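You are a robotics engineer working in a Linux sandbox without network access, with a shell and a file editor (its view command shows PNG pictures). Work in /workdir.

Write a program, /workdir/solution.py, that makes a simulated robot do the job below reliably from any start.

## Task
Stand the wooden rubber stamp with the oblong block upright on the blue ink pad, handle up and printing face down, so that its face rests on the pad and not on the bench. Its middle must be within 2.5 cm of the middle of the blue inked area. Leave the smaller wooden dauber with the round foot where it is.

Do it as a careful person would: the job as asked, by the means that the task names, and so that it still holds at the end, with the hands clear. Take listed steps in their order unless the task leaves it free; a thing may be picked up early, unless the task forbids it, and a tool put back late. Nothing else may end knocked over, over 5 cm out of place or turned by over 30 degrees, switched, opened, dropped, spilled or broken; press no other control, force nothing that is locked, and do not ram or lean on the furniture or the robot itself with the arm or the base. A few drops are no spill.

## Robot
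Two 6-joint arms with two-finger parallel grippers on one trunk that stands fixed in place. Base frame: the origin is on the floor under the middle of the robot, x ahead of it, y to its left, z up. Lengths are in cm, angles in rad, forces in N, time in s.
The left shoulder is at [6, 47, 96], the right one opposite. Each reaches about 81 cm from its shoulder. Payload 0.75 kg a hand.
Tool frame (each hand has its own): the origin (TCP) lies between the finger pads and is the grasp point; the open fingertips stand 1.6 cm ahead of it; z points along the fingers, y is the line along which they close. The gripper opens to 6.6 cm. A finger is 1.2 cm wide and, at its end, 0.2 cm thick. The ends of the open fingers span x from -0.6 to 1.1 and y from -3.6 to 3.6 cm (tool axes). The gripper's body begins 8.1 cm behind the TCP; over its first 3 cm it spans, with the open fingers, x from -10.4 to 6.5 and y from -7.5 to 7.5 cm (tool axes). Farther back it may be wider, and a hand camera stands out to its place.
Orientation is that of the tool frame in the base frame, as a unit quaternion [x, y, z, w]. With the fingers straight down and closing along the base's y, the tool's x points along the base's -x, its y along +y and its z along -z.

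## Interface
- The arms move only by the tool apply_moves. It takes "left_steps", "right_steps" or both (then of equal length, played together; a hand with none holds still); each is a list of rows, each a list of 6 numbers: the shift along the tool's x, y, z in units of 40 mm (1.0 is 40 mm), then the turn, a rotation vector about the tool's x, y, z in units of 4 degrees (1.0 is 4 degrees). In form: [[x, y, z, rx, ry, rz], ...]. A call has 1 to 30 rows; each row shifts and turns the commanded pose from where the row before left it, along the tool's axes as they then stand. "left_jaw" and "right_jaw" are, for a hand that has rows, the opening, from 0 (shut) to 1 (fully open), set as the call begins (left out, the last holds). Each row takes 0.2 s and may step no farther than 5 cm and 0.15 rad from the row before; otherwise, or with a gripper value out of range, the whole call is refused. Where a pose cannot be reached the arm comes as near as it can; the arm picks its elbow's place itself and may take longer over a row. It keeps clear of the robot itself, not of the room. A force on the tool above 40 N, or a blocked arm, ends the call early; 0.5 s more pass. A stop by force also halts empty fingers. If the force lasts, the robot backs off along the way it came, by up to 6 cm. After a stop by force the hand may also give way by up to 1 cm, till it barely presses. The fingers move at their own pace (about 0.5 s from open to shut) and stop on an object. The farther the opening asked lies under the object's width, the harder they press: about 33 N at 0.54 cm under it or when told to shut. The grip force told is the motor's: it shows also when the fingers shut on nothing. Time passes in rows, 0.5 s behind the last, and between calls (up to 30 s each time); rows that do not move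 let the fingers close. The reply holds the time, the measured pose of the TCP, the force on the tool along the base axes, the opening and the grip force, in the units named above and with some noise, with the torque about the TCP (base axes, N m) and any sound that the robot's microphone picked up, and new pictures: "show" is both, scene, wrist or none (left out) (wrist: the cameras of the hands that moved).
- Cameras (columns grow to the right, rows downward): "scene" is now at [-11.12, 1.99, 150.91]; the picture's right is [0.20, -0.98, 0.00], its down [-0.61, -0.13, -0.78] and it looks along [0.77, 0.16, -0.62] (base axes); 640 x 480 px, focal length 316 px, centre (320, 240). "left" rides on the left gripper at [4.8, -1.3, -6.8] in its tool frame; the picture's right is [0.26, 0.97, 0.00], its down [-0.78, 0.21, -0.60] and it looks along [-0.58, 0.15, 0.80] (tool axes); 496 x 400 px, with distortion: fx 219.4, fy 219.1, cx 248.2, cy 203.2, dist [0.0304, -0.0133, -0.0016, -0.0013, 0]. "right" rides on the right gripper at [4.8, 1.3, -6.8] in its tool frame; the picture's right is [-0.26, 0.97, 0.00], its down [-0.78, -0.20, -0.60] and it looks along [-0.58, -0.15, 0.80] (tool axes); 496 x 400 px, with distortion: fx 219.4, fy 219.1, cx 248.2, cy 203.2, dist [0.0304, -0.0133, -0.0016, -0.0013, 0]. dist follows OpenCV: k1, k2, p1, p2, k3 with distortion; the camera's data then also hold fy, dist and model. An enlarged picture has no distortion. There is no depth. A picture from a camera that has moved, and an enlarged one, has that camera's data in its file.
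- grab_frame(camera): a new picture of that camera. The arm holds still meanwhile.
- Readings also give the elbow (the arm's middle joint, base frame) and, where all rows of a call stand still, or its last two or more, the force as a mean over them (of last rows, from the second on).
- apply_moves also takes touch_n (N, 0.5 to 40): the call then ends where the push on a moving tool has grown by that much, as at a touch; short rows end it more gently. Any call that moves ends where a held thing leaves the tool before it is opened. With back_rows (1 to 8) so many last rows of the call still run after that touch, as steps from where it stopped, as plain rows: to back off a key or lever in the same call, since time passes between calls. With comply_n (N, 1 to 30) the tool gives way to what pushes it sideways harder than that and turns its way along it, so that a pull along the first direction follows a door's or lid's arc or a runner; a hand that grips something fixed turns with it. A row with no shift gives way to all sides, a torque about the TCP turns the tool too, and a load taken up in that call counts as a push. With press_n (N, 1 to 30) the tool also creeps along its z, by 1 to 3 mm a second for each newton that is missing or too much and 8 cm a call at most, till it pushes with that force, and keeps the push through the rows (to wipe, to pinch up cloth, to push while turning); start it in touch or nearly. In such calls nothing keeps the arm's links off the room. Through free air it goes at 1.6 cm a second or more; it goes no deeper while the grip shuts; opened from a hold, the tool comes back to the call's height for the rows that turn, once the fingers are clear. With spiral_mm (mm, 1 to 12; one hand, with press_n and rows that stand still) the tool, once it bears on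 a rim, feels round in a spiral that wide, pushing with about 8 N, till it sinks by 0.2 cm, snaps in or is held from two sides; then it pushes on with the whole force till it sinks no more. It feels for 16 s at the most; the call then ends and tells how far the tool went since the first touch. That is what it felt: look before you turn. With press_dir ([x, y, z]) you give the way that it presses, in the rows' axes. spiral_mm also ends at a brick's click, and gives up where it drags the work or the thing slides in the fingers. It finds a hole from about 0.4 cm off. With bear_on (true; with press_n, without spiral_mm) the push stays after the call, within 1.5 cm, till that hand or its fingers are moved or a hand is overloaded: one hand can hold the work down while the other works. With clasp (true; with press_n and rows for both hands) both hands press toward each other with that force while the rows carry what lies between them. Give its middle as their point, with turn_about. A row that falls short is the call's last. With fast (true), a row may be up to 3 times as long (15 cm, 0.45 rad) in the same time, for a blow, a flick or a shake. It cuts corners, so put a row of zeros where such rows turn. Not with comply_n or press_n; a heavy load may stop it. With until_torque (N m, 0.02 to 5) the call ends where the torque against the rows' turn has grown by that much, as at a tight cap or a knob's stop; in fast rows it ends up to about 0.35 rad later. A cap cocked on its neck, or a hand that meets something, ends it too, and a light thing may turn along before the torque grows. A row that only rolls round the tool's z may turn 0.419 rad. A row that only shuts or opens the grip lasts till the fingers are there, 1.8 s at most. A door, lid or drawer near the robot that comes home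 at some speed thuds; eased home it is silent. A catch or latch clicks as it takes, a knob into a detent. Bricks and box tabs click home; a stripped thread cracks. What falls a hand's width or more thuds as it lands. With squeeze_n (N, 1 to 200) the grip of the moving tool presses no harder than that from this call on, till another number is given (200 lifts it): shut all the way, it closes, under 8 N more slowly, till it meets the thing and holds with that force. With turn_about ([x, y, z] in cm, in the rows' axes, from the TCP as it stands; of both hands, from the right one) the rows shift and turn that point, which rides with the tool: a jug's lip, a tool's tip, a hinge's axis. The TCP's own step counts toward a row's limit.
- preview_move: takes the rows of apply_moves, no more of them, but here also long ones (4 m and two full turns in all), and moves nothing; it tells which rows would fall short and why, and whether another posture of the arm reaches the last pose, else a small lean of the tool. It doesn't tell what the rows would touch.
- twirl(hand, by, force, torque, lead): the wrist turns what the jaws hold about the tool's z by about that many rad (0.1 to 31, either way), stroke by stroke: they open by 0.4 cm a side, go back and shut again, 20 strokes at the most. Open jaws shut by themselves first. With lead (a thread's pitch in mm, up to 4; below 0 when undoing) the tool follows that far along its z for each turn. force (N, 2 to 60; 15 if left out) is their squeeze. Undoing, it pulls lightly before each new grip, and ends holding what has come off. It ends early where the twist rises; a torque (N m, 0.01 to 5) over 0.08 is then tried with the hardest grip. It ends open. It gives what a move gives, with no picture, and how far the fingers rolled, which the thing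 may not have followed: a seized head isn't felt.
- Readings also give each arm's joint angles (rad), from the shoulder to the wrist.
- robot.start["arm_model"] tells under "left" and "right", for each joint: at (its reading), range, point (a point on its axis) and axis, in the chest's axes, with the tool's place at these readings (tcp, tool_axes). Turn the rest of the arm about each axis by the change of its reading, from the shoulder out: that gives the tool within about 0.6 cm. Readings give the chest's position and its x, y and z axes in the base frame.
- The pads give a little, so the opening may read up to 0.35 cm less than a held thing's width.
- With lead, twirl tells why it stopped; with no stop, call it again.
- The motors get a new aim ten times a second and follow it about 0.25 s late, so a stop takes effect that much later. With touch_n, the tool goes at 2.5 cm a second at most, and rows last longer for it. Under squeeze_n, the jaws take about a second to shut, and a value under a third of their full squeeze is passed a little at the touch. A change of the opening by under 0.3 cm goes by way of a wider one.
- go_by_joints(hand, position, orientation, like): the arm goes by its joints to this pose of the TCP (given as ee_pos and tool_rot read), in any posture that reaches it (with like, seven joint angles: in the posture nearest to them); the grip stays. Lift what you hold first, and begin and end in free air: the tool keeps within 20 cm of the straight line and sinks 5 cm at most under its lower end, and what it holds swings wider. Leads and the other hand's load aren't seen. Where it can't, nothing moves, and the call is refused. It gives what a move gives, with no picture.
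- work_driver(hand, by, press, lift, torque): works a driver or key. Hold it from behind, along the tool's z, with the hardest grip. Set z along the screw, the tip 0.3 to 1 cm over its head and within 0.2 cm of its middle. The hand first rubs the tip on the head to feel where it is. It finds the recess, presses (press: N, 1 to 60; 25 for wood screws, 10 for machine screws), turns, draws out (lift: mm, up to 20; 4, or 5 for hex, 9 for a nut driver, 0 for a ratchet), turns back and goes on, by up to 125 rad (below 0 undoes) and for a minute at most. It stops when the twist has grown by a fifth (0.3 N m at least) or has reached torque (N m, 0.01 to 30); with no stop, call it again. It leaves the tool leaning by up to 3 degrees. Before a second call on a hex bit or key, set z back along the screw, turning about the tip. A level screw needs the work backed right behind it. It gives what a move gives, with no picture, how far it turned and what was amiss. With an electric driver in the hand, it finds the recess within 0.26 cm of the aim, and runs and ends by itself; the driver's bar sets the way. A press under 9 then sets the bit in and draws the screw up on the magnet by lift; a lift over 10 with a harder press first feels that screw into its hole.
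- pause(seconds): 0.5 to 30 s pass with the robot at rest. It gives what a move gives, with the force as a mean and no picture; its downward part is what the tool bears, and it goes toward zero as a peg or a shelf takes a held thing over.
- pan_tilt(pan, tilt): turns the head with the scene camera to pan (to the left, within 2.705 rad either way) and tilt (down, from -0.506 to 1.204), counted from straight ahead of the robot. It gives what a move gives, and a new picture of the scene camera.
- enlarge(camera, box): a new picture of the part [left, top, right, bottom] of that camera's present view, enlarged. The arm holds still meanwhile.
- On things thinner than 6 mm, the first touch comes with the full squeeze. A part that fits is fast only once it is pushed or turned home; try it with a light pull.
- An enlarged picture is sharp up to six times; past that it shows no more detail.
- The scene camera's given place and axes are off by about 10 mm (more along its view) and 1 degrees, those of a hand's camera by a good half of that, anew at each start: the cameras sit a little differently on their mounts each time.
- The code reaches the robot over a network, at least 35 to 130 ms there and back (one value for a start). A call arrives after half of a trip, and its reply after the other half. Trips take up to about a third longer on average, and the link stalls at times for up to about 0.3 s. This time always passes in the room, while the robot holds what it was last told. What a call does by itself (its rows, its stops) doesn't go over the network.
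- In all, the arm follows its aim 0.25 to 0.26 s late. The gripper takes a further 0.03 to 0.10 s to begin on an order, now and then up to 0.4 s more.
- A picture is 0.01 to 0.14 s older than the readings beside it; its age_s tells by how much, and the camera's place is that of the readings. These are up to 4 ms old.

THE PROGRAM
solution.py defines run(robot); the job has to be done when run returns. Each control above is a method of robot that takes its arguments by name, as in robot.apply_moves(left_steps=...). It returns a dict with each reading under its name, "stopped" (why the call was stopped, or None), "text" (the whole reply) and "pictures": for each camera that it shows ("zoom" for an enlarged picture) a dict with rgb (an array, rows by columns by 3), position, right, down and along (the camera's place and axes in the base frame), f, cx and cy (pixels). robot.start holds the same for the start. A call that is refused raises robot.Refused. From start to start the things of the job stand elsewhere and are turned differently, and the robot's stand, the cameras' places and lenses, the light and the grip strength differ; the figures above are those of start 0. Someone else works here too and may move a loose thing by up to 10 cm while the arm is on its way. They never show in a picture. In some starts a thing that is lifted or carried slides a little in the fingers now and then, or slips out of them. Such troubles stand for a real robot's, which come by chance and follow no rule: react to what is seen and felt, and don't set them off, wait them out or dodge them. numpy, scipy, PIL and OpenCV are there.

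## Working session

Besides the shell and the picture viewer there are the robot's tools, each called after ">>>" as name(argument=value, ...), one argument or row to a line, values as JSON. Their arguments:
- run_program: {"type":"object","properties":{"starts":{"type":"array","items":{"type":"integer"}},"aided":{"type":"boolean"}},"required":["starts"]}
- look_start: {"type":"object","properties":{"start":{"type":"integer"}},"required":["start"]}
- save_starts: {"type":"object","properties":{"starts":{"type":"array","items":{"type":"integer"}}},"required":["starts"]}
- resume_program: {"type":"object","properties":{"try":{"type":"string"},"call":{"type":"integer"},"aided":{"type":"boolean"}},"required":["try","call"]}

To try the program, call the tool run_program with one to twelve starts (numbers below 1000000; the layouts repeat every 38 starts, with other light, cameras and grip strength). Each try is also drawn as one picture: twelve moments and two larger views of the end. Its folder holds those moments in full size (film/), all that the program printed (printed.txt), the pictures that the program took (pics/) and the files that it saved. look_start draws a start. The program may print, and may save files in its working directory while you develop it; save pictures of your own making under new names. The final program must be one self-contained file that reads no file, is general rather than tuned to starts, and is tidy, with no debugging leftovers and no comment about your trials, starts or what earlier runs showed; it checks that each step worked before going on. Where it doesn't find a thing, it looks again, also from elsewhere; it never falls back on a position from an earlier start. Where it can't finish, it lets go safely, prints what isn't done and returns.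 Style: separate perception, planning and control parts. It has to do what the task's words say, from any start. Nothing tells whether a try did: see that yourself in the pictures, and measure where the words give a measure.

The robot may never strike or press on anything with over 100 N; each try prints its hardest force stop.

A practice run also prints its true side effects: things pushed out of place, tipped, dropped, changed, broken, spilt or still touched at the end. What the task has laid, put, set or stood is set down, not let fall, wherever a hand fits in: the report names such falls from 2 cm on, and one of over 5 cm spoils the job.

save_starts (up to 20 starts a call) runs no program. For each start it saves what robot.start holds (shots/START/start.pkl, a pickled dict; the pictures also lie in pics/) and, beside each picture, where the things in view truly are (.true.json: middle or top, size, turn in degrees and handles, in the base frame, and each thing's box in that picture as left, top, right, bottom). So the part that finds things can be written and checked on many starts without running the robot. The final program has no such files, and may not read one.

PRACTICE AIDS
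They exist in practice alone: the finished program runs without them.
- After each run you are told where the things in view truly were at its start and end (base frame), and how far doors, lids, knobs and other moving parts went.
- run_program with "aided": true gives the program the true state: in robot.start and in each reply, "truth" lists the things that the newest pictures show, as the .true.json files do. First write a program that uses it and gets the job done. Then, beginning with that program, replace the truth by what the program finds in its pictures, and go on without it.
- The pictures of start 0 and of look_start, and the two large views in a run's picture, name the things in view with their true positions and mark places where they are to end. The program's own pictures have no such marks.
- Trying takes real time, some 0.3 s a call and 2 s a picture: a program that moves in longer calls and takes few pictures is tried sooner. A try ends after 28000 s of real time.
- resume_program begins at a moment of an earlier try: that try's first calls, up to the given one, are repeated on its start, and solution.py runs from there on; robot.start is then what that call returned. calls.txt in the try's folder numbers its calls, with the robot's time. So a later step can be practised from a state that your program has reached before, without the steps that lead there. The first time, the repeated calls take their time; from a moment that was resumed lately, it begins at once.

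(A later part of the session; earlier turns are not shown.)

View /workdir/tmp/a.png

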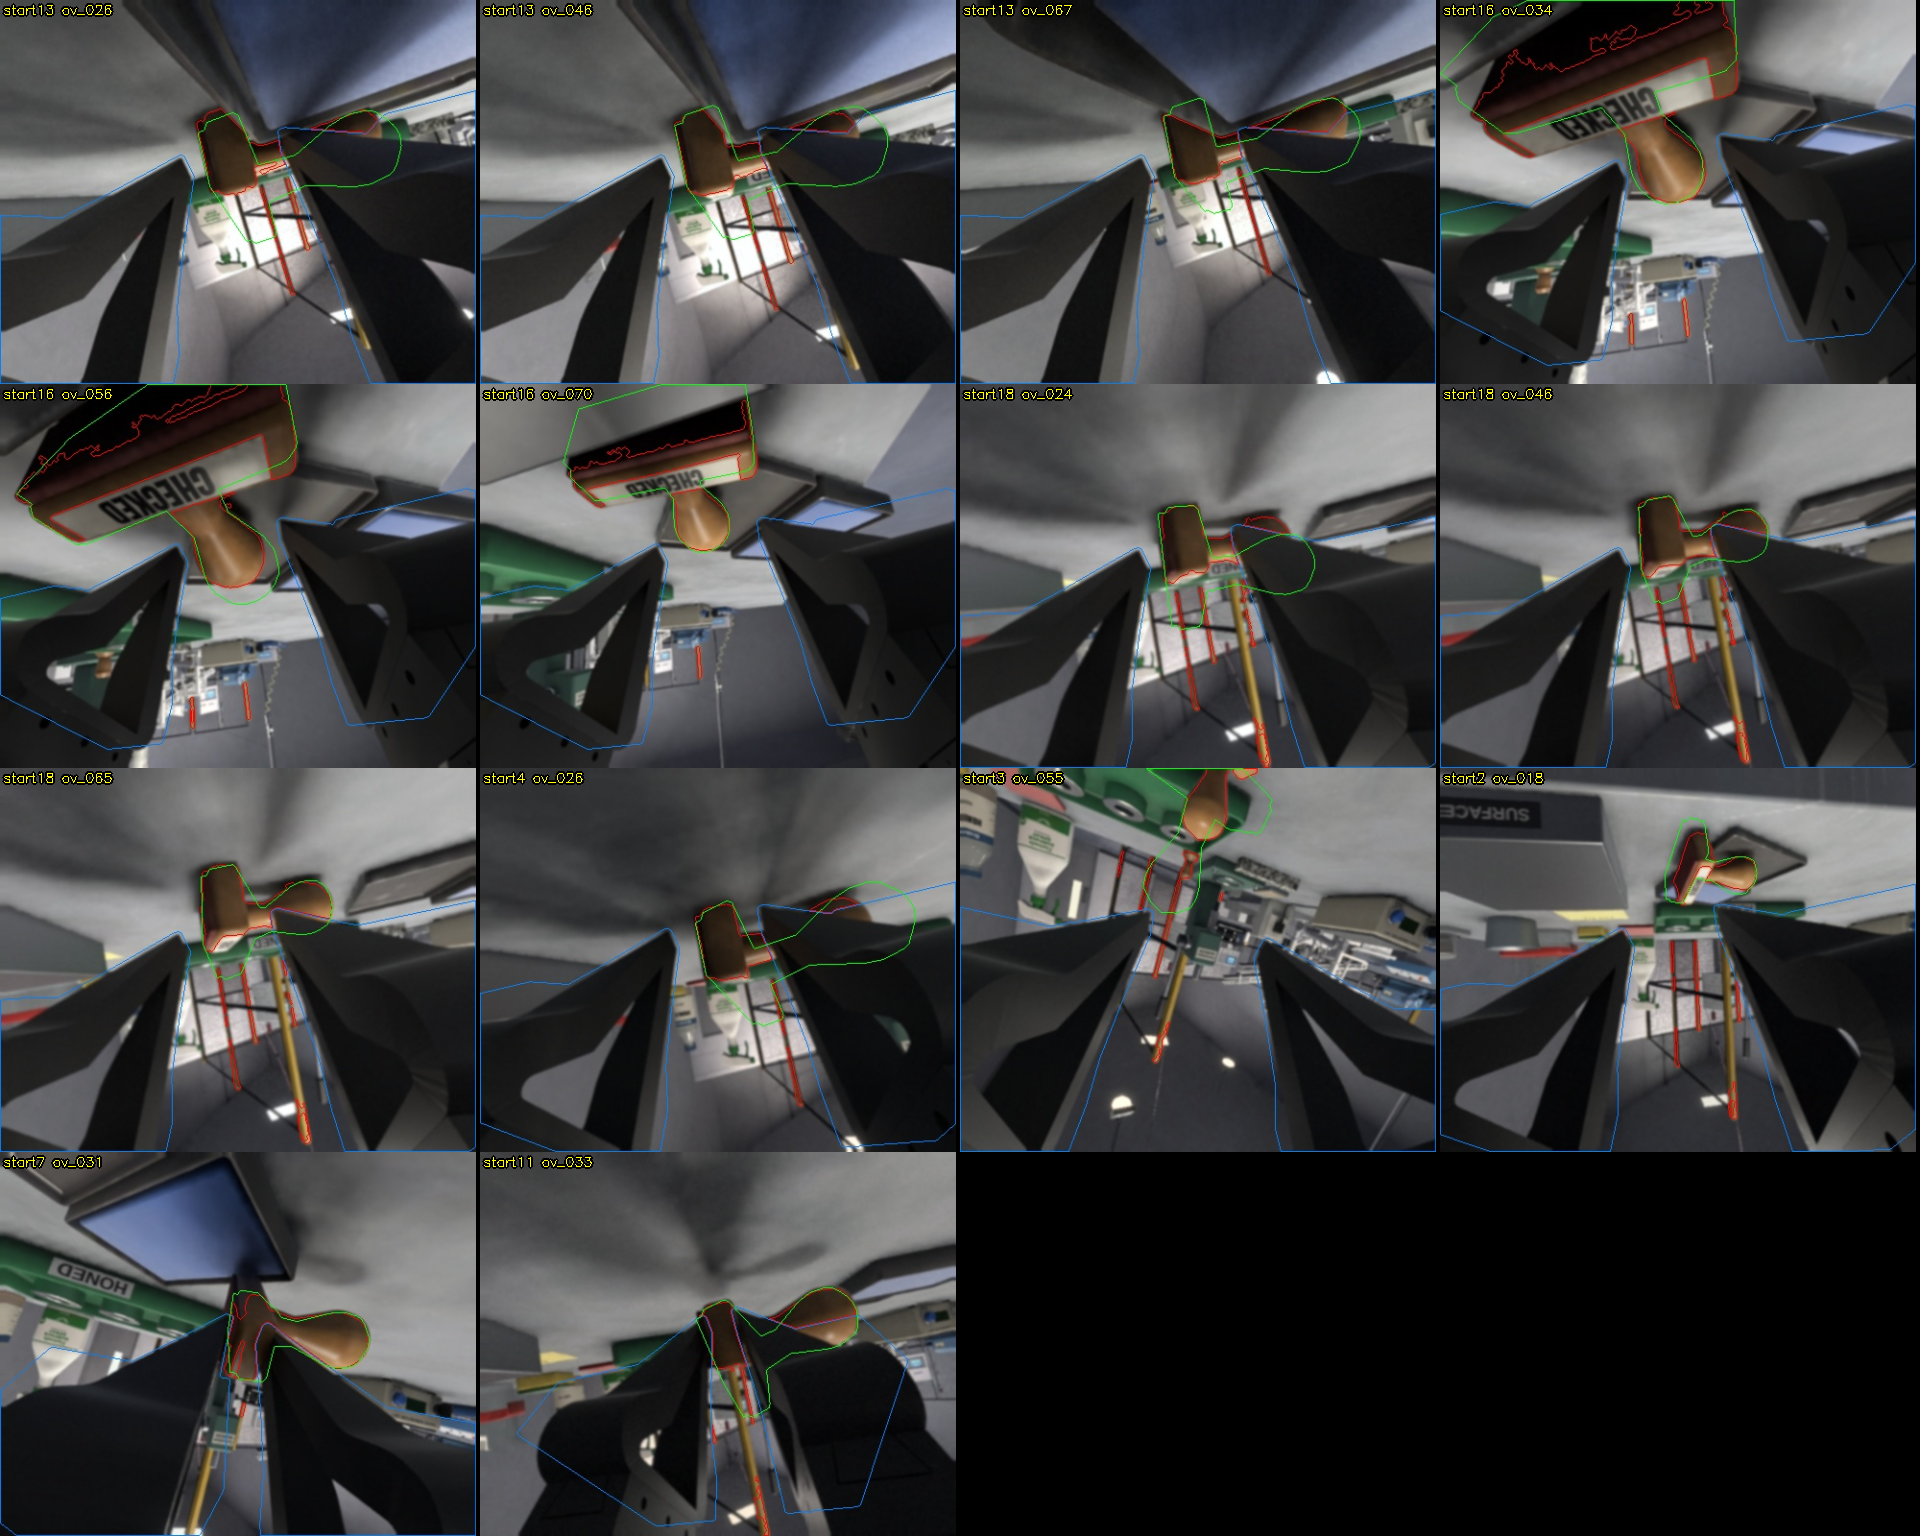

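```bash
cd /workdir && wc -l src/*.py && cat src/1_geometry.py src/2_perception.py
```

```text
  157 src/1_geometry.py
  451 src/2_perception.py
  285 src/3_planning.py
  355 src/4_control.py
 1248 total
"""Stand the rubber stamp upright on the blue ink pad.

Perception fits outline models of the stamp, the ink and the fingers to the pictures.
Planning picks the cheapest chain of pick-and-place legs that the arms can reach.
Control carries out one leg by sight; then the bench is looked at anew.
Lengths are in cm, angles in rad, poses are 4 x 4 matrices.
"""
import re
from contextlib import suppress
from dataclasses import dataclass
from itertools import product

import cv2
import numpy as np
from numpy.linalg import inv, norm
from scipy import ndimage
from scipy.optimize import least_squares
from scipy.spatial.transform import Rotation

# ======================================================================================
# Geometry and the shapes of things
# ======================================================================================

X, Y, Z = np.eye(3)
DEG = np.pi / 180
SIDES = {"left": 1, "right": -1}


def turn(rotvec):
    return Rotation.from_rotvec(rotvec).as_matrix()


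def rotvec_of(rotation):
    return Rotation.from_matrix(rotation).as_rotvec()


def pose(rotation=np.eye(3), position=(0, 0, 0)):
    out = np.eye(4)
    out[:3, :3], out[:3, 3] = rotation, position
    return out


def shifted(frame, shift):
    return pose(frame[:3, :3], frame[:3, 3] + shift)


def nudged(frame, shift, rotvec, pivot):
    """The frame turned about the pivot and then shifted."""
    rotation = turn(rotvec)
    return pose(rotation, pivot - rotation @ pivot + shift) @ frame


def between(start, end, share):
    rotvec = rotvec_of(end[:3, :3] @ start[:3, :3].T)
    return nudged(start, (end[:3, 3] - start[:3, 3]) * share, rotvec * share, start[:3, 3])


def waypoints(start, end, step, swing):
    """Poses on the straight way to the end, at most a step and a swing apart."""
    change = inv(start) @ end
    count = int(max(norm(change[:3, 3]) / step, norm(rotvec_of(change[:3, :3])) / swing)) + 1
    return [between(start, end, (k + 1) / count) for k in range(count)]


def placed(frame, points):
    return np.asarray(points) @ frame[:3, :3].T + frame[:3, 3]


def heading(vector):
    return np.arctan2(vector[1], vector[0])


def lean(frame):
    """Angle between the frame's z and the vertical."""
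    return np.arccos(np.clip(frame[2, 2], -1, 1))


def hand_rotation(azimuth, dip):
    """Fingers toward the azimuth and dipping down, jaws level, hand camera underneath."""
    return turn(Z * azimuth) @ turn(Y * (np.pi / 2 + dip))


def box(xs, ys, zs):
    return np.array([[x, y, z] for x in xs for y in ys for z in zs], float)


def lathed(profile):
    angles = np.arange(24) * np.pi / 12
    return np.array([[r * np.cos(a), r * np.sin(a), z] for z, r in profile for a in angles])


def rounded_slab(length, width, corner, levels):
    """Points of a slab with round corners; levels are pairs of height and inset."""
    return np.array([[sx * (length / 2 - corner + (corner - inset) * np.cos(a)),
                      sy * (width / 2 - corner + (corner - inset) * np.sin(a)), z]
                     for z, inset in levels for sx in (-1, 1) for sy in (-1, 1)
                     for a in np.linspace(0, np.pi / 2, 4)])


@dataclass
class Shape:
    """Convex parts of one colour, and patches (points, outward normal) that may show another."""
    parts: list
    patches: tuple = ()

    @property
    def points(self):
        return np.vstack(self.parts)


# Stamp frame: origin in the middle of the printing face, x along the block, z up the handle.
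KNOB = np.array([0, 0, 6.2])
KNOB_RADIUS = 1.6
BLOCK_THICKNESS = 1.65
STAMP_MIDDLE = np.array([0, 0, 3.9])
RUBBER = box((-2.88, 2.88), (-1.3, 1.3), (0, 0.32))
BLOCK = rounded_slab(6.2, 3.2, 0.35, [(0.32, 0.15), (0.47, 0), (1.5, 0), (1.65, 0.15)])
NECK = lathed([(1.65, 0.89), (3.55, 0.72)])
HEAD = lathed([(3.55, 0.72), (5.5, 1.48), (6.1, 1.59), (6.8, 1.5), (7.4, 0.88), (7.8, 0.02)])
LABEL = box((-2.5, 2.5), (1.6,), (0.5, 1.45))
STAMP = Shape([RUBBER, BLOCK, NECK, HEAD], ((LABEL, Y), (LABEL * (1, -1, 1), -Y), (RUBBER, -Z)))
STAMP_POINTS = STAMP.points
UPRIGHT = np.eye(3)
ON_SIDE = turn(X * -89.5 * DEG)
ON_END = turn(X * -109 * DEG) @ turn(Z * np.pi / 2)

# Pad frame: origin in the middle of the ink's surface, x along it, y toward the open lid.
INK_HALF = np.array([5.0, 3.1])
INK = Shape([rounded_slab(*2 * INK_HALF, 0.2, [(0, 0)])])
CASE_HALF = np.array([5.5, 3.6])
INK_HEIGHT, RIM_HEIGHT, LID_HEIGHT = 1.4, 1.6, 0.45
LID_SHADE = np.array([0.645, 0.62, 0.592])
ROUGH_BENCH_HEIGHT = 85.0
CLUTTER_HEIGHT = 3.3

FULL_OPENING = 6.6


def finger_parts(opening, whole=False):
    """Convex parts of both fingers in the tool frame: their ends, or all of them."""
    tip = box((-0.28, 0.72), (0, 0.16), (1.6,))
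    waist = box((-1.3, 1.36), (0.27, 1.38), (-1.4,))
    knuckle = box((-2.0, 1.8), (0.4, 2.1), (-3.2,))
    root = box((-2.7, 3.0), (0.4, 2.4), (-4.3, -5.5))
    pairs = [(tip, waist), (waist, knuckle), (knuckle, root)] if whole else [(tip, waist)]
    return [(np.vstack(pair) + Y * opening / 2) * (1, sign, 1) for sign in (-1, 1) for pair in pairs]


def body_points(side):
    """Outermost points of the gripper's rail, bracket and camera in the tool frame."""
    lens = -1.4 * SIDES[side] + np.array([-1.0, 1.0])
    return np.vstack([box((-3.3, 2.2), np.linspace(-7.5, 7.5, 7), (-7.2,)),
                      box((3.0,), np.linspace(-7.5, 7.5, 5), (-9.5,)),
                      box((-10.2,), (-2.2, 2.2), (-8.6,)), box((-11.0,), (-2.2, 2.2), (-11.0,)),
                      box((6.5,), lens, (-7.8,)), box((5.6,), lens, (-6.6,))])


# ======================================================================================
# Perception
# ======================================================================================

def disk(radius):
    return cv2.getStructuringElement(cv2.MORPH_ELLIPSE, (2 * int(radius) + 1,) * 2)


def grown(mask, radius):
    return cv2.dilate(mask.astype(np.uint8), disk(radius)) > 0


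def shrunk(mask, radius):
    return ~grown(~mask, radius)


def blobs(mask, least=1):
    """The connected regions of a mask with at least so many pixels, largest first."""
    _, labels, stats, _ = cv2.connectedComponentsWithStats(mask.astype(np.uint8))
    areas = stats[1:, cv2.CC_STAT_AREA]
    return [labels == k + 1 for k in np.argsort(-areas) if areas[k] >= least]


def centroid(mask):
    return np.argwhere(mask).mean(axis=0)[::-1]


def border(mask):
    contours, _ = cv2.findContours(mask.astype(np.uint8), cv2.RETR_LIST, cv2.CHAIN_APPROX_NONE)
    return np.vstack([c[:, 0] for c in contours]) if contours else np.zeros((0, 2), int)


def camera_pose(picture):
    axes = np.array([picture["right"], picture["down"], picture["along"]]).T
    return pose(turn(rotvec_of(axes)), picture["position"])


class Lens:
    """The pinhole geometry of a picture, taken from a pose."""

    def __init__(self, picture, frame):
        self.frame = frame
        self.size = np.array(picture["rgb"].shape[1::-1])
        self.focal = np.array([picture["f"], picture.get("fy", picture["f"])])
        self.centre = np.array([picture["cx"], picture["cy"]]) - 0.5

    def depth(self, point):
        return (point - self.frame[:3, 3]) @ self.frame[:3, 2]

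    def pixels_per_cm(self, point):
        return self.focal[0] / max(self.depth(point), 1.0)

    def project(self, points):
        local = (points - self.frame[:3, 3]) @ self.frame[:3, :3]
        return local[..., :2] / np.maximum(local[..., 2:], 0.5) * self.focal + self.centre

    def ray(self, pixel):
        return self.frame[:3, :3] @ np.append((pixel - self.centre) / self.focal, 1)

    def on_level(self, pixel, height):
        ray = self.ray(pixel)
        return self.frame[:3, 3] + ray * (height - self.frame[2, 3]) / min(ray[2], -1e-3)


class View(Lens):
    """A picture, freed of distortion and colour cast, with the pixels known to be hidden."""

    def __init__(self, picture, frame, cast=None):
        super().__init__(picture, frame)
        image = np.asarray(picture["rgb"], np.float32)
        if picture.get("dist") is not None:
            matrix = np.vstack([np.c_[np.diag(self.focal), self.centre], Z])
            maps = cv2.initUndistortRectifyMap(matrix, np.array(picture["dist"], float), None, matrix,
                                               tuple(map(int, self.size)), cv2.CV_32FC1)
            image = cv2.remap(image, *maps, cv2.INTER_LINEAR, borderMode=cv2.BORDER_REPLICATE)
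        self.image = cv2.GaussianBlur(image, (0, 0), 0.9)
        self.cast = self._colour_cast() if cast is None else cast
        self.image /= self.cast
        self.hidden = np.zeros(image.shape[:2], bool)

    def _colour_cast(self):
        """The colour of the brighter half of the picture, which is taken to be grey."""
        grey = self.image.mean(axis=2)
        bright = grey >= max(np.median(grey), 1)
        return np.median(self.image[bright] / grey[bright][:, None], axis=0)

    def wood(self):
        """Wooden things, with their red rubber and small glints but without their labels."""
        red, green, blue = np.log(self.image + 6).transpose(2, 0, 1)
        warmth = red - blue
        excess = self.image[..., 0] - self.image[..., 2]
        warm = (warmth > 0.27) & (red - green > 0.25 * warmth)
        solid = warm & (warmth > 0.55 * cv2.dilate(cv2.blur(warmth, (5, 5)), disk(7)))
        solid &= shrunk(solid, 2) | (excess > 0.35 * cv2.dilate(excess, disk(3)))
        solid = ndimage.binary_fill_holes(shrunk(grown(solid, 1), 1))
        mask = np.zeros_like(warm)
        for blob in blobs(grown(shrunk(solid, 1), 1), 20):
            if ((green - blue)[blob] > 0.3 * warmth[blob]).mean() > 0.2:
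                labels = blobs(blob & ~warm, 0.04 * blob.sum())
                mask |= blob & ~np.any(labels, axis=0)
        return mask & ~self.hidden

    def ink(self):
        red, green, blue = np.log(self.image + 6).transpose(2, 0, 1)
        excess = self.image[..., 2] - self.image[..., 0]
        mask = (blue - red > 0.35) & (blue - green > 0.2) & (excess > 0.45 * cv2.dilate(excess, disk(3)))
        return grown(shrunk(mask & ~self.hidden, 1), 1)

    def cover(self, parts, frame):
        """The pixels that convex parts cover when they stand at the frame."""
        mask = np.zeros(self.hidden.shape, np.uint8)
        for part in parts:
            corners = np.round(self.project(placed(frame, part)) * 8).astype(np.int32)
            cv2.fillConvexPoly(mask, cv2.convexHull(corners), 1, shift=3)
        return mask > 0

    def hide(self, parts, frame, margin):
        scale = self.pixels_per_cm(frame[:3, 3])
        self.hidden |= grown(self.cover(parts, frame), min(margin * scale + 1, 30))

    def visible(self, points):
        pixels = np.rint(self.project(points)).astype(int)
        inside = np.clip(pixels, 0, self.size - 1)
        return (pixels == inside).all(axis=1) & ~self.hidden[inside[:, 1], inside[:, 0]]

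    def outline(self, mask):
        """Border pixels of the mask that are the thing's own edge."""
        usable = ~grown(self.hidden, 3)
        usable[:3] = usable[-3:] = usable[:, :3] = usable[:, -3:] = False
        pixels = border(mask)
        pixels = pixels[usable[pixels[:, 1], pixels[:, 0]]]
        return pixels[::max(1, len(pixels) // 200)].astype(float)

    def facing_patches(self, shape, frame):
        eye = placed(inv(frame), self.frame[:3, 3])
        return [points for points, normal in shape.patches if (eye - points[0]) @ normal > 0]

    def gaps(self, shape, frame, pixels):
        """Signed distances of border pixels from the outline of the shape at the frame."""
        def outside(part):
            corners = self.project(placed(frame, part))
            hull = corners[cv2.convexHull(corners.astype(np.float32), returnPoints=False)[:, 0]]
            edges = np.roll(hull, -1, axis=0) - hull
            normals = edges[:, ::-1] * (1, -1) / (norm(edges, axis=1)[:, None] + 1e-9)
            return (pixels @ normals.T - (normals * hull).sum(axis=1)).max(axis=1)

        gaps = np.min([outside(part) for part in shape.parts], axis=0) + 0.5
        for patch in self.facing_patches(shape, frame):
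            other = 0.5 - outside(patch)
            gaps = np.where(np.abs(other) < -gaps, other, gaps)
        return gaps

    def match(self, shape, frame, mask):
        """Overlap (0 to 1) between the mask and what should be seen of the shape."""
        judged = ~self.hidden & ~self.cover(self.facing_patches(shape, frame), frame)
        model = self.cover(shape.parts, frame)
        return (model & mask & judged).sum() / max(((model | mask) & judged).sum(), 1)


@dataclass
class Sighting:
    frame: np.ndarray
    match: float


def best(sightings):
    return max(sightings, key=lambda s: s.match, default=Sighting(np.eye(4), 0.0))


def fit_outline(view, shape, pixels, guess, spread, pivot, start=None, softness=(0.4, 0.05)):
    """The pose at which the shape's outline runs through the pixels.

    The spread tells how far it may plausibly shift and turn (about the pivot) from the guess.
    """
    change = np.zeros(6) if start is None else np.r_[start, 0, 0, 0]
    for soft in softness:
        scale = max(soft * view.pixels_per_cm(guess[:3, 3]), 1.0)

        def residuals(x):
            gaps = view.gaps(shape, nudged(guess, x[:3], x[3:], pivot), pixels) / scale
            robust = np.sign(gaps) * np.sqrt(np.log1p(gaps ** 2) * 60 / len(pixels))
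            return np.r_[robust, x / spread]

        def jacobian(x):
            here = residuals(x)
            return np.array([residuals(x + step) - here for step in np.eye(6) * 1e-4]).T / 1e-4

        change = least_squares(residuals, change, jacobian, method="lm", x_scale=[1, 1, 1, 0.2, 0.2, 0.2],
                               ftol=1e-4, max_nfev=40).x
    return nudged(guess, change[:3], change[3:], pivot)


def fit_mask(view, shape, mask, guess, spread, **options):
    pixels = view.outline(mask)
    if len(pixels) < 25:
        return Sighting(guess, 0.0)
    options.setdefault("pivot", placed(guess, shape.points.mean(axis=0)))
    frame = fit_outline(view, shape, pixels, guess, np.array(spread), **options)
    return Sighting(frame, view.match(shape, frame, mask))


def resting(rotation, spot, height):
    """The stamp so turned, with its middle over the spot and its lowest point at the height."""
    position = np.append(spot[:2] - (rotation @ STAMP_MIDDLE)[:2], height - (STAMP_POINTS @ rotation[2]).min())
    return pose(rotation, position)


def lying_yaw(stamp):
    return heading(stamp[:3, 2]) - np.pi / 2


def nearest_rest(stamp):
    """The way of resting on a flat top that is nearest to the stamp's pose, and its yaw."""
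    if lean(stamp) < 40 * DEG:
        return UPRIGHT, heading(stamp[:3, 0])
    return (ON_END if abs(stamp[2, 0]) > 0.8 else ON_SIDE), lying_yaw(stamp)


def pad_relief(pad, points, margin=0.0):
    """Height of the ink pad over the bench under each point."""
    local = (points[..., :2] - pad[:2, 3]) @ pad[:2, :2]

    def within(half, offset=0.0):
        return (np.abs(local - (0, offset)) < half).all(axis=-1)

    return np.select([within(INK_HALF + 0.2 - margin), within(CASE_HALF + margin),
                      within(CASE_HALF + margin, 2 * CASE_HALF[1])], [INK_HEIGHT, RIM_HEIGHT, LID_HEIGHT])


def candidate_spots(view, mask, height, least, most):
    """Where on the near bench the mask has regions of a fitting size (cm^2), largest first."""
    spots = []
    for blob in blobs(grown(mask, 1), 25):
        spot = view.on_level(centroid(blob), height)
        if least < blob.sum() / view.pixels_per_cm(spot) ** 2 < most and 30 < spot[0] < 88 and abs(spot[1]) < 70:
            spots.append(spot)
    return spots[:3]


def region_near(view, mask, spot, join):
    """The region of the mask around the spot; pieces up to join cm apart belong together."""
    scale = view.pixels_per_cm(spot)
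    regions = [blob & mask for blob in blobs(grown(mask, join * scale / 2))]
    regions = [region for region in regions if region.sum() > 2 * scale ** 2]
    return min(regions, key=lambda region: norm(centroid(region) - view.project(spot)), default=None)


def slid_onto(view, shape, guess, mask, height):
    """The guess, slid along the bench till its silhouette is centred on the mask."""
    model = view.cover(shape.parts, guess) & ~view.hidden
    if model.any():
        guess = shifted(guess, view.on_level(centroid(mask), height) - view.on_level(centroid(model), height))
    return Sighting(guess, view.match(shape, guess, mask))


def locate_pad(view, spot):
    """The pose of the ink near the spot; its apparent size tells the height of the bench."""
    for blob in blobs(grown(view.wood(), 0.5 * view.pixels_per_cm(spot)), 1500):
        view.hidden |= ndimage.binary_fill_holes(blob)
    mask = region_near(view, view.ink(), spot, join=4.0)
    if mask is None:
        return best([])
    guesses = [slid_onto(view, INK, pose(turn(Z * yaw), spot), mask, spot[2])
               for yaw in np.arange(0, 180, 15) * DEG]
    guesses.sort(key=lambda guess: -guess.match)
    seen = best(fit_mask(view, INK, mask, guess.frame, (3, 3, 2, 0.01, 0.01, 0.3)) for guess in guesses[:3])
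    lid = [box((-4.5, 4.5), (4.5, 10.0), (-1.0,))]

    def unlike_dark_grey(frame):
        pixels = view.image[view.cover(lid, frame) & ~view.hidden]
        off = np.log((pixels + 1) / (np.percentile(view.image[..., 1], 80) * LID_SHADE + 1))
        return np.mean(np.abs(off.mean(axis=1)) + 6 * np.ptp(off, axis=1)) if len(pixels) else np.inf

    ways = [pose(turn(Z * (heading(seen.frame[:3, 0]) + flip)), seen.frame[:3, 3]) for flip in (0, np.pi)]
    return Sighting(min(ways, key=unlike_dark_grey), seen.match)


def locate_stamp(view, spot, pad):
    """The pose of the stamp near the spot, however it rests on the bench or the pad."""
    mask = region_near(view, view.wood(), spot, join=0.6)
    if mask is None:
        return best([])
    level = pad[2, 3] - INK_HEIGHT
    height = level + float(pad_relief(pad, spot))
    fits = []
    for rest, span, tries in ((ON_SIDE, 360, 3), (turn(X * 15 * DEG) @ ON_SIDE, 360, 2),
                              (ON_END, 360, 2), (UPRIGHT, 180, 3)):
        guesses = [slid_onto(view, STAMP, resting(turn(Z * yaw) @ rest, spot, height), mask, height + 2)
                   for yaw in np.arange(0, span, 15) * DEG]
        guesses.sort(key=lambda guess: -guess.match)
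        fits += [fit_mask(view, STAMP, mask, guess.frame, (3, 3, 1, 0.15, 0.15, 0.4)) for guess in guesses[:tries]]
    seen = best(fits)
    return Sighting(grounded(seen.frame, view.frame[:3, 3], pad), seen.match)


def grounded(stamp, eye, pad):
    """The stamp, slid along the line of sight till it rests on the bench or the pad."""
    middle = placed(stamp, STAMP_MIDDLE)
    rest, yaw = nearest_rest(stamp)
    flat = turn(Z * yaw) @ rest
    stamp = min((stamp, stamp @ pose(turn(Z * np.pi))), key=lambda s: norm(s[:3, :3] - flat))
    error = rotvec_of(flat @ stamp[:3, :3].T)
    if norm(error) < 8 * DEG and not pad_relief(pad, placed(stamp, STAMP_POINTS), -0.5).any():
        stamp = nudged(stamp, 0, error, middle)
    ray = (middle - eye) / norm(middle - eye)
    slides = np.arange(-4, 4, 0.05)
    points = placed(stamp, STAMP_POINTS) + slides[:, None, None] * ray
    air = (points[..., 2] - pad_relief(pad, points, -0.2)).min(axis=1) - (pad[2, 3] - INK_HEIGHT)
    return shifted(stamp, slides[np.argmin(np.abs(air) + 0.15 * np.abs(slides))] * ray)


def track(view, shape, mask, guess, shift, swing):
    """The pose of a thing that is expected at the guess, give or take a shift and a swing."""
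    middle = placed(guess, shape.points.mean(axis=0))
    scale = view.pixels_per_cm(middle)
    model = view.cover(shape.parts, guess) & ~view.hidden
    nearby = ndimage.distance_transform_edt(~model) < (0.5 + shift) * scale
    regions = [blob for blob in blobs(mask, 0.15 * scale ** 2) if (blob & nearby).any()]
    if not regions or not model.any():
        return Sighting(guess, 0.0)
    mask = np.any(regions, axis=0)
    offset = (view.ray(centroid(mask)) - view.ray(centroid(model))) * view.depth(middle)
    spread = (shift,) * 3 + (swing,) * 3
    return best(fit_mask(view, shape, mask, guess, spread, start=start) for start in (np.zeros(3), offset))


def track_held(view, held, pinch):
    """The stamp's pose in the tool frame; it may have slid, or swung about the pinched point."""
    mask = view.wood()
    seen = track(view, STAMP, mask, held, 0.6, 0.15)
    if seen.match < 0.9:
        swung = [nudged(held, 0, Y * angle * DEG, placed(held, pinch)) for angle in (-75, -50, -25, 25, 50, 75)]
        other = best(track(view, STAMP, mask, frame, 0.8, 0.25) for frame in swung)
        seen = other if other.match > seen.match + 0.02 else seen
    return seen


def calibrate_mount(views):
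    """A hand camera's true pose in the tool frame, from the open fingers; None if unclear.

    The views are given in the tool frame. What is dark in all of them is finger.
    """
    view = views[0]
    grey = np.max([v.image.mean(axis=2) for v in views], axis=0)
    dark = np.percentile(grey[130:280], 75) / 3
    high, low = cv2.dilate(grey, disk(3)), cv2.erode(grey, disk(3))
    mask = (grey < dark) | ((low < dark) & (grey < (high + low) / 2))
    mask[:100] = mask[320:] = False
    fingers = sorted(blobs(mask, 2000)[:2], key=lambda blob: centroid(blob)[0])
    if len(fingers) < 2:
        return None
    ends = []
    for finger, sign in zip(fingers, (-1, 1)):
        pixels = border(finger).astype(np.float32)
        tip, root = view.project(np.array([[0, sign * 3.3, 1.6], [0, sign * 4.0, -1.0]]))
        pixels = pixels[norm(pixels - pixels[np.argmax(pixels @ (tip - root))], axis=1) < 60]
        hull = cv2.convexHull(pixels)
        ends += [p for p in pixels[::2] if cv2.pointPolygonTest(hull, tuple(map(float, p)), True) < 3]
    shape, ends = Shape(finger_parts(FULL_OPENING)), np.array(ends, float)
    seen = fit_outline(view, shape, ends, np.eye(4), np.repeat([0.6, 0.008], 3), view.frame[:3, 3],
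                       softness=(0.6, 0.12, 0.03))
    clear = len(ends) > 80 and np.abs(view.gaps(shape, seen, ends)).mean() < 0.5
    return inv(seen) @ view.frame if clear else None


class BenchMap:
    """What stands on the bench, as a grid of heights, and where its top is bare."""
    CELL = 0.25
    CORNER = np.array([30.0, -62.0])
    CELLS = (260, 500)

    def __init__(self, view, pad, stamp):
        self.level = pad[2, 3] - INK_HEIGHT
        flat = np.moveaxis(np.indices(self.CELLS), 0, -1) * self.CELL + self.CORNER
        grid = np.dstack([flat, np.full(self.CELLS, self.level)])
        pixels = view.project(grid).astype(np.float32)

        def from_above(image):
            return cv2.remap(image.astype(np.float32), pixels, None, cv2.INTER_LINEAR)

        in_view = from_above(np.ones(view.hidden.shape)) > 0.99
        case = box((-CASE_HALF[0], CASE_HALF[0]), (-CASE_HALF[1], 3 * CASE_HALF[1]), (-INK_HEIGHT, 0.2))
        known = view.cover([case], pad) | view.cover([STAMP_POINTS], stamp)
        known = grown(from_above(known) > 0.5, 4)
        bare, top = self._bare_top(np.log(from_above(view.image) + 10), in_view)
        clutter = self._clutter(top & in_view & ~bare & ~known)
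        relief = np.maximum(pad_relief(pad, grid, 0.5), CLUTTER_HEIGHT * grown(clutter, 2))
        self.heights = (self.level + relief).astype(np.float32)
        self.wide_heights = cv2.dilate(self.heights, disk(8))
        self.room = ndimage.distance_transform_edt(top & in_view & (relief == 0)) * self.CELL
        self.inland = ndimage.distance_transform_edt(top) * self.CELL

    def _bare_top(self, colour, in_view):
        """The cells that have the bench's own colour, and those behind its front edge."""
        smooth = cv2.morphologyEx(colour, cv2.MORPH_GRADIENT, disk(1)).max(axis=2) < 0.12
        plain = blobs(shrunk(smooth & in_view, 4))
        rows, columns = np.indices(self.CELLS)
        u, v = rows / self.CELLS[0], columns / self.CELLS[1]
        terms = np.dstack([np.ones(self.CELLS), u, v, v * v])
        bare = plain[0]
        for _ in range(3):
            off = colour - terms @ np.linalg.lstsq(terms[bare], colour[bare], rcond=None)[0]
            alike = (np.abs(off.mean(axis=2)) < 0.16) & (np.ptp(off, axis=2) < 0.12) & in_view
            bare = np.any([plain[0]] + [p for p in plain[1:4] if p.sum() > 6000 and alike[p].mean() > 0.5], axis=0)
        across = np.flatnonzero(bare.any(axis=0))
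        first = bare.argmax(axis=0)[across] - 5
        along_edge = first < np.percentile(first, 20) + 10
        top = rows >= np.polyval(np.polyfit(across[along_edge], first[along_edge], 1), columns)
        return alike & top, top

    def _clutter(self, foreign):
        """Footprints of other things. A top may look like the bench, so none is shallower than wide."""
        clutter = np.zeros(self.CELLS, bool)
        for blob in blobs(grown(shrunk(foreign, 3), 3), 200):
            front = np.flatnonzero(blob.any(axis=1))[0]
            face = blob[front:front + 14].any(axis=0)
            clutter |= blob
            clutter[front:front + face.sum(), face] = True
        return clutter

    def at(self, layer, points):
        cells = np.rint((points[..., :2] - self.CORNER) / self.CELL).astype(int)
        cells = np.clip(cells, 0, np.array(self.CELLS) - 1)
        return layer[cells[..., 0], cells[..., 1]]


def overhang(pad, stamp):
    """How far the printing face reaches beyond the ink."""
    return (np.abs(placed(inv(pad) @ stamp, RUBBER)[:, :2]) - INK_HALF).max()


@dataclass
class Scene:
    pad: np.ndarray
    stamp: np.ndarray
    bench: BenchMap

    @property
    def offset(self):
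        """How far the stamp's middle is from the middle of the ink."""
        return norm(placed(self.stamp, STAMP_MIDDLE)[:2] - self.pad[:2, 3])

    @property
    def standing(self):
        return lean(self.stamp) < 12 * DEG and self.offset < 2.0

    @property
    def done(self):
        return self.standing and overhang(self.pad, self.stamp) < 0.2
```

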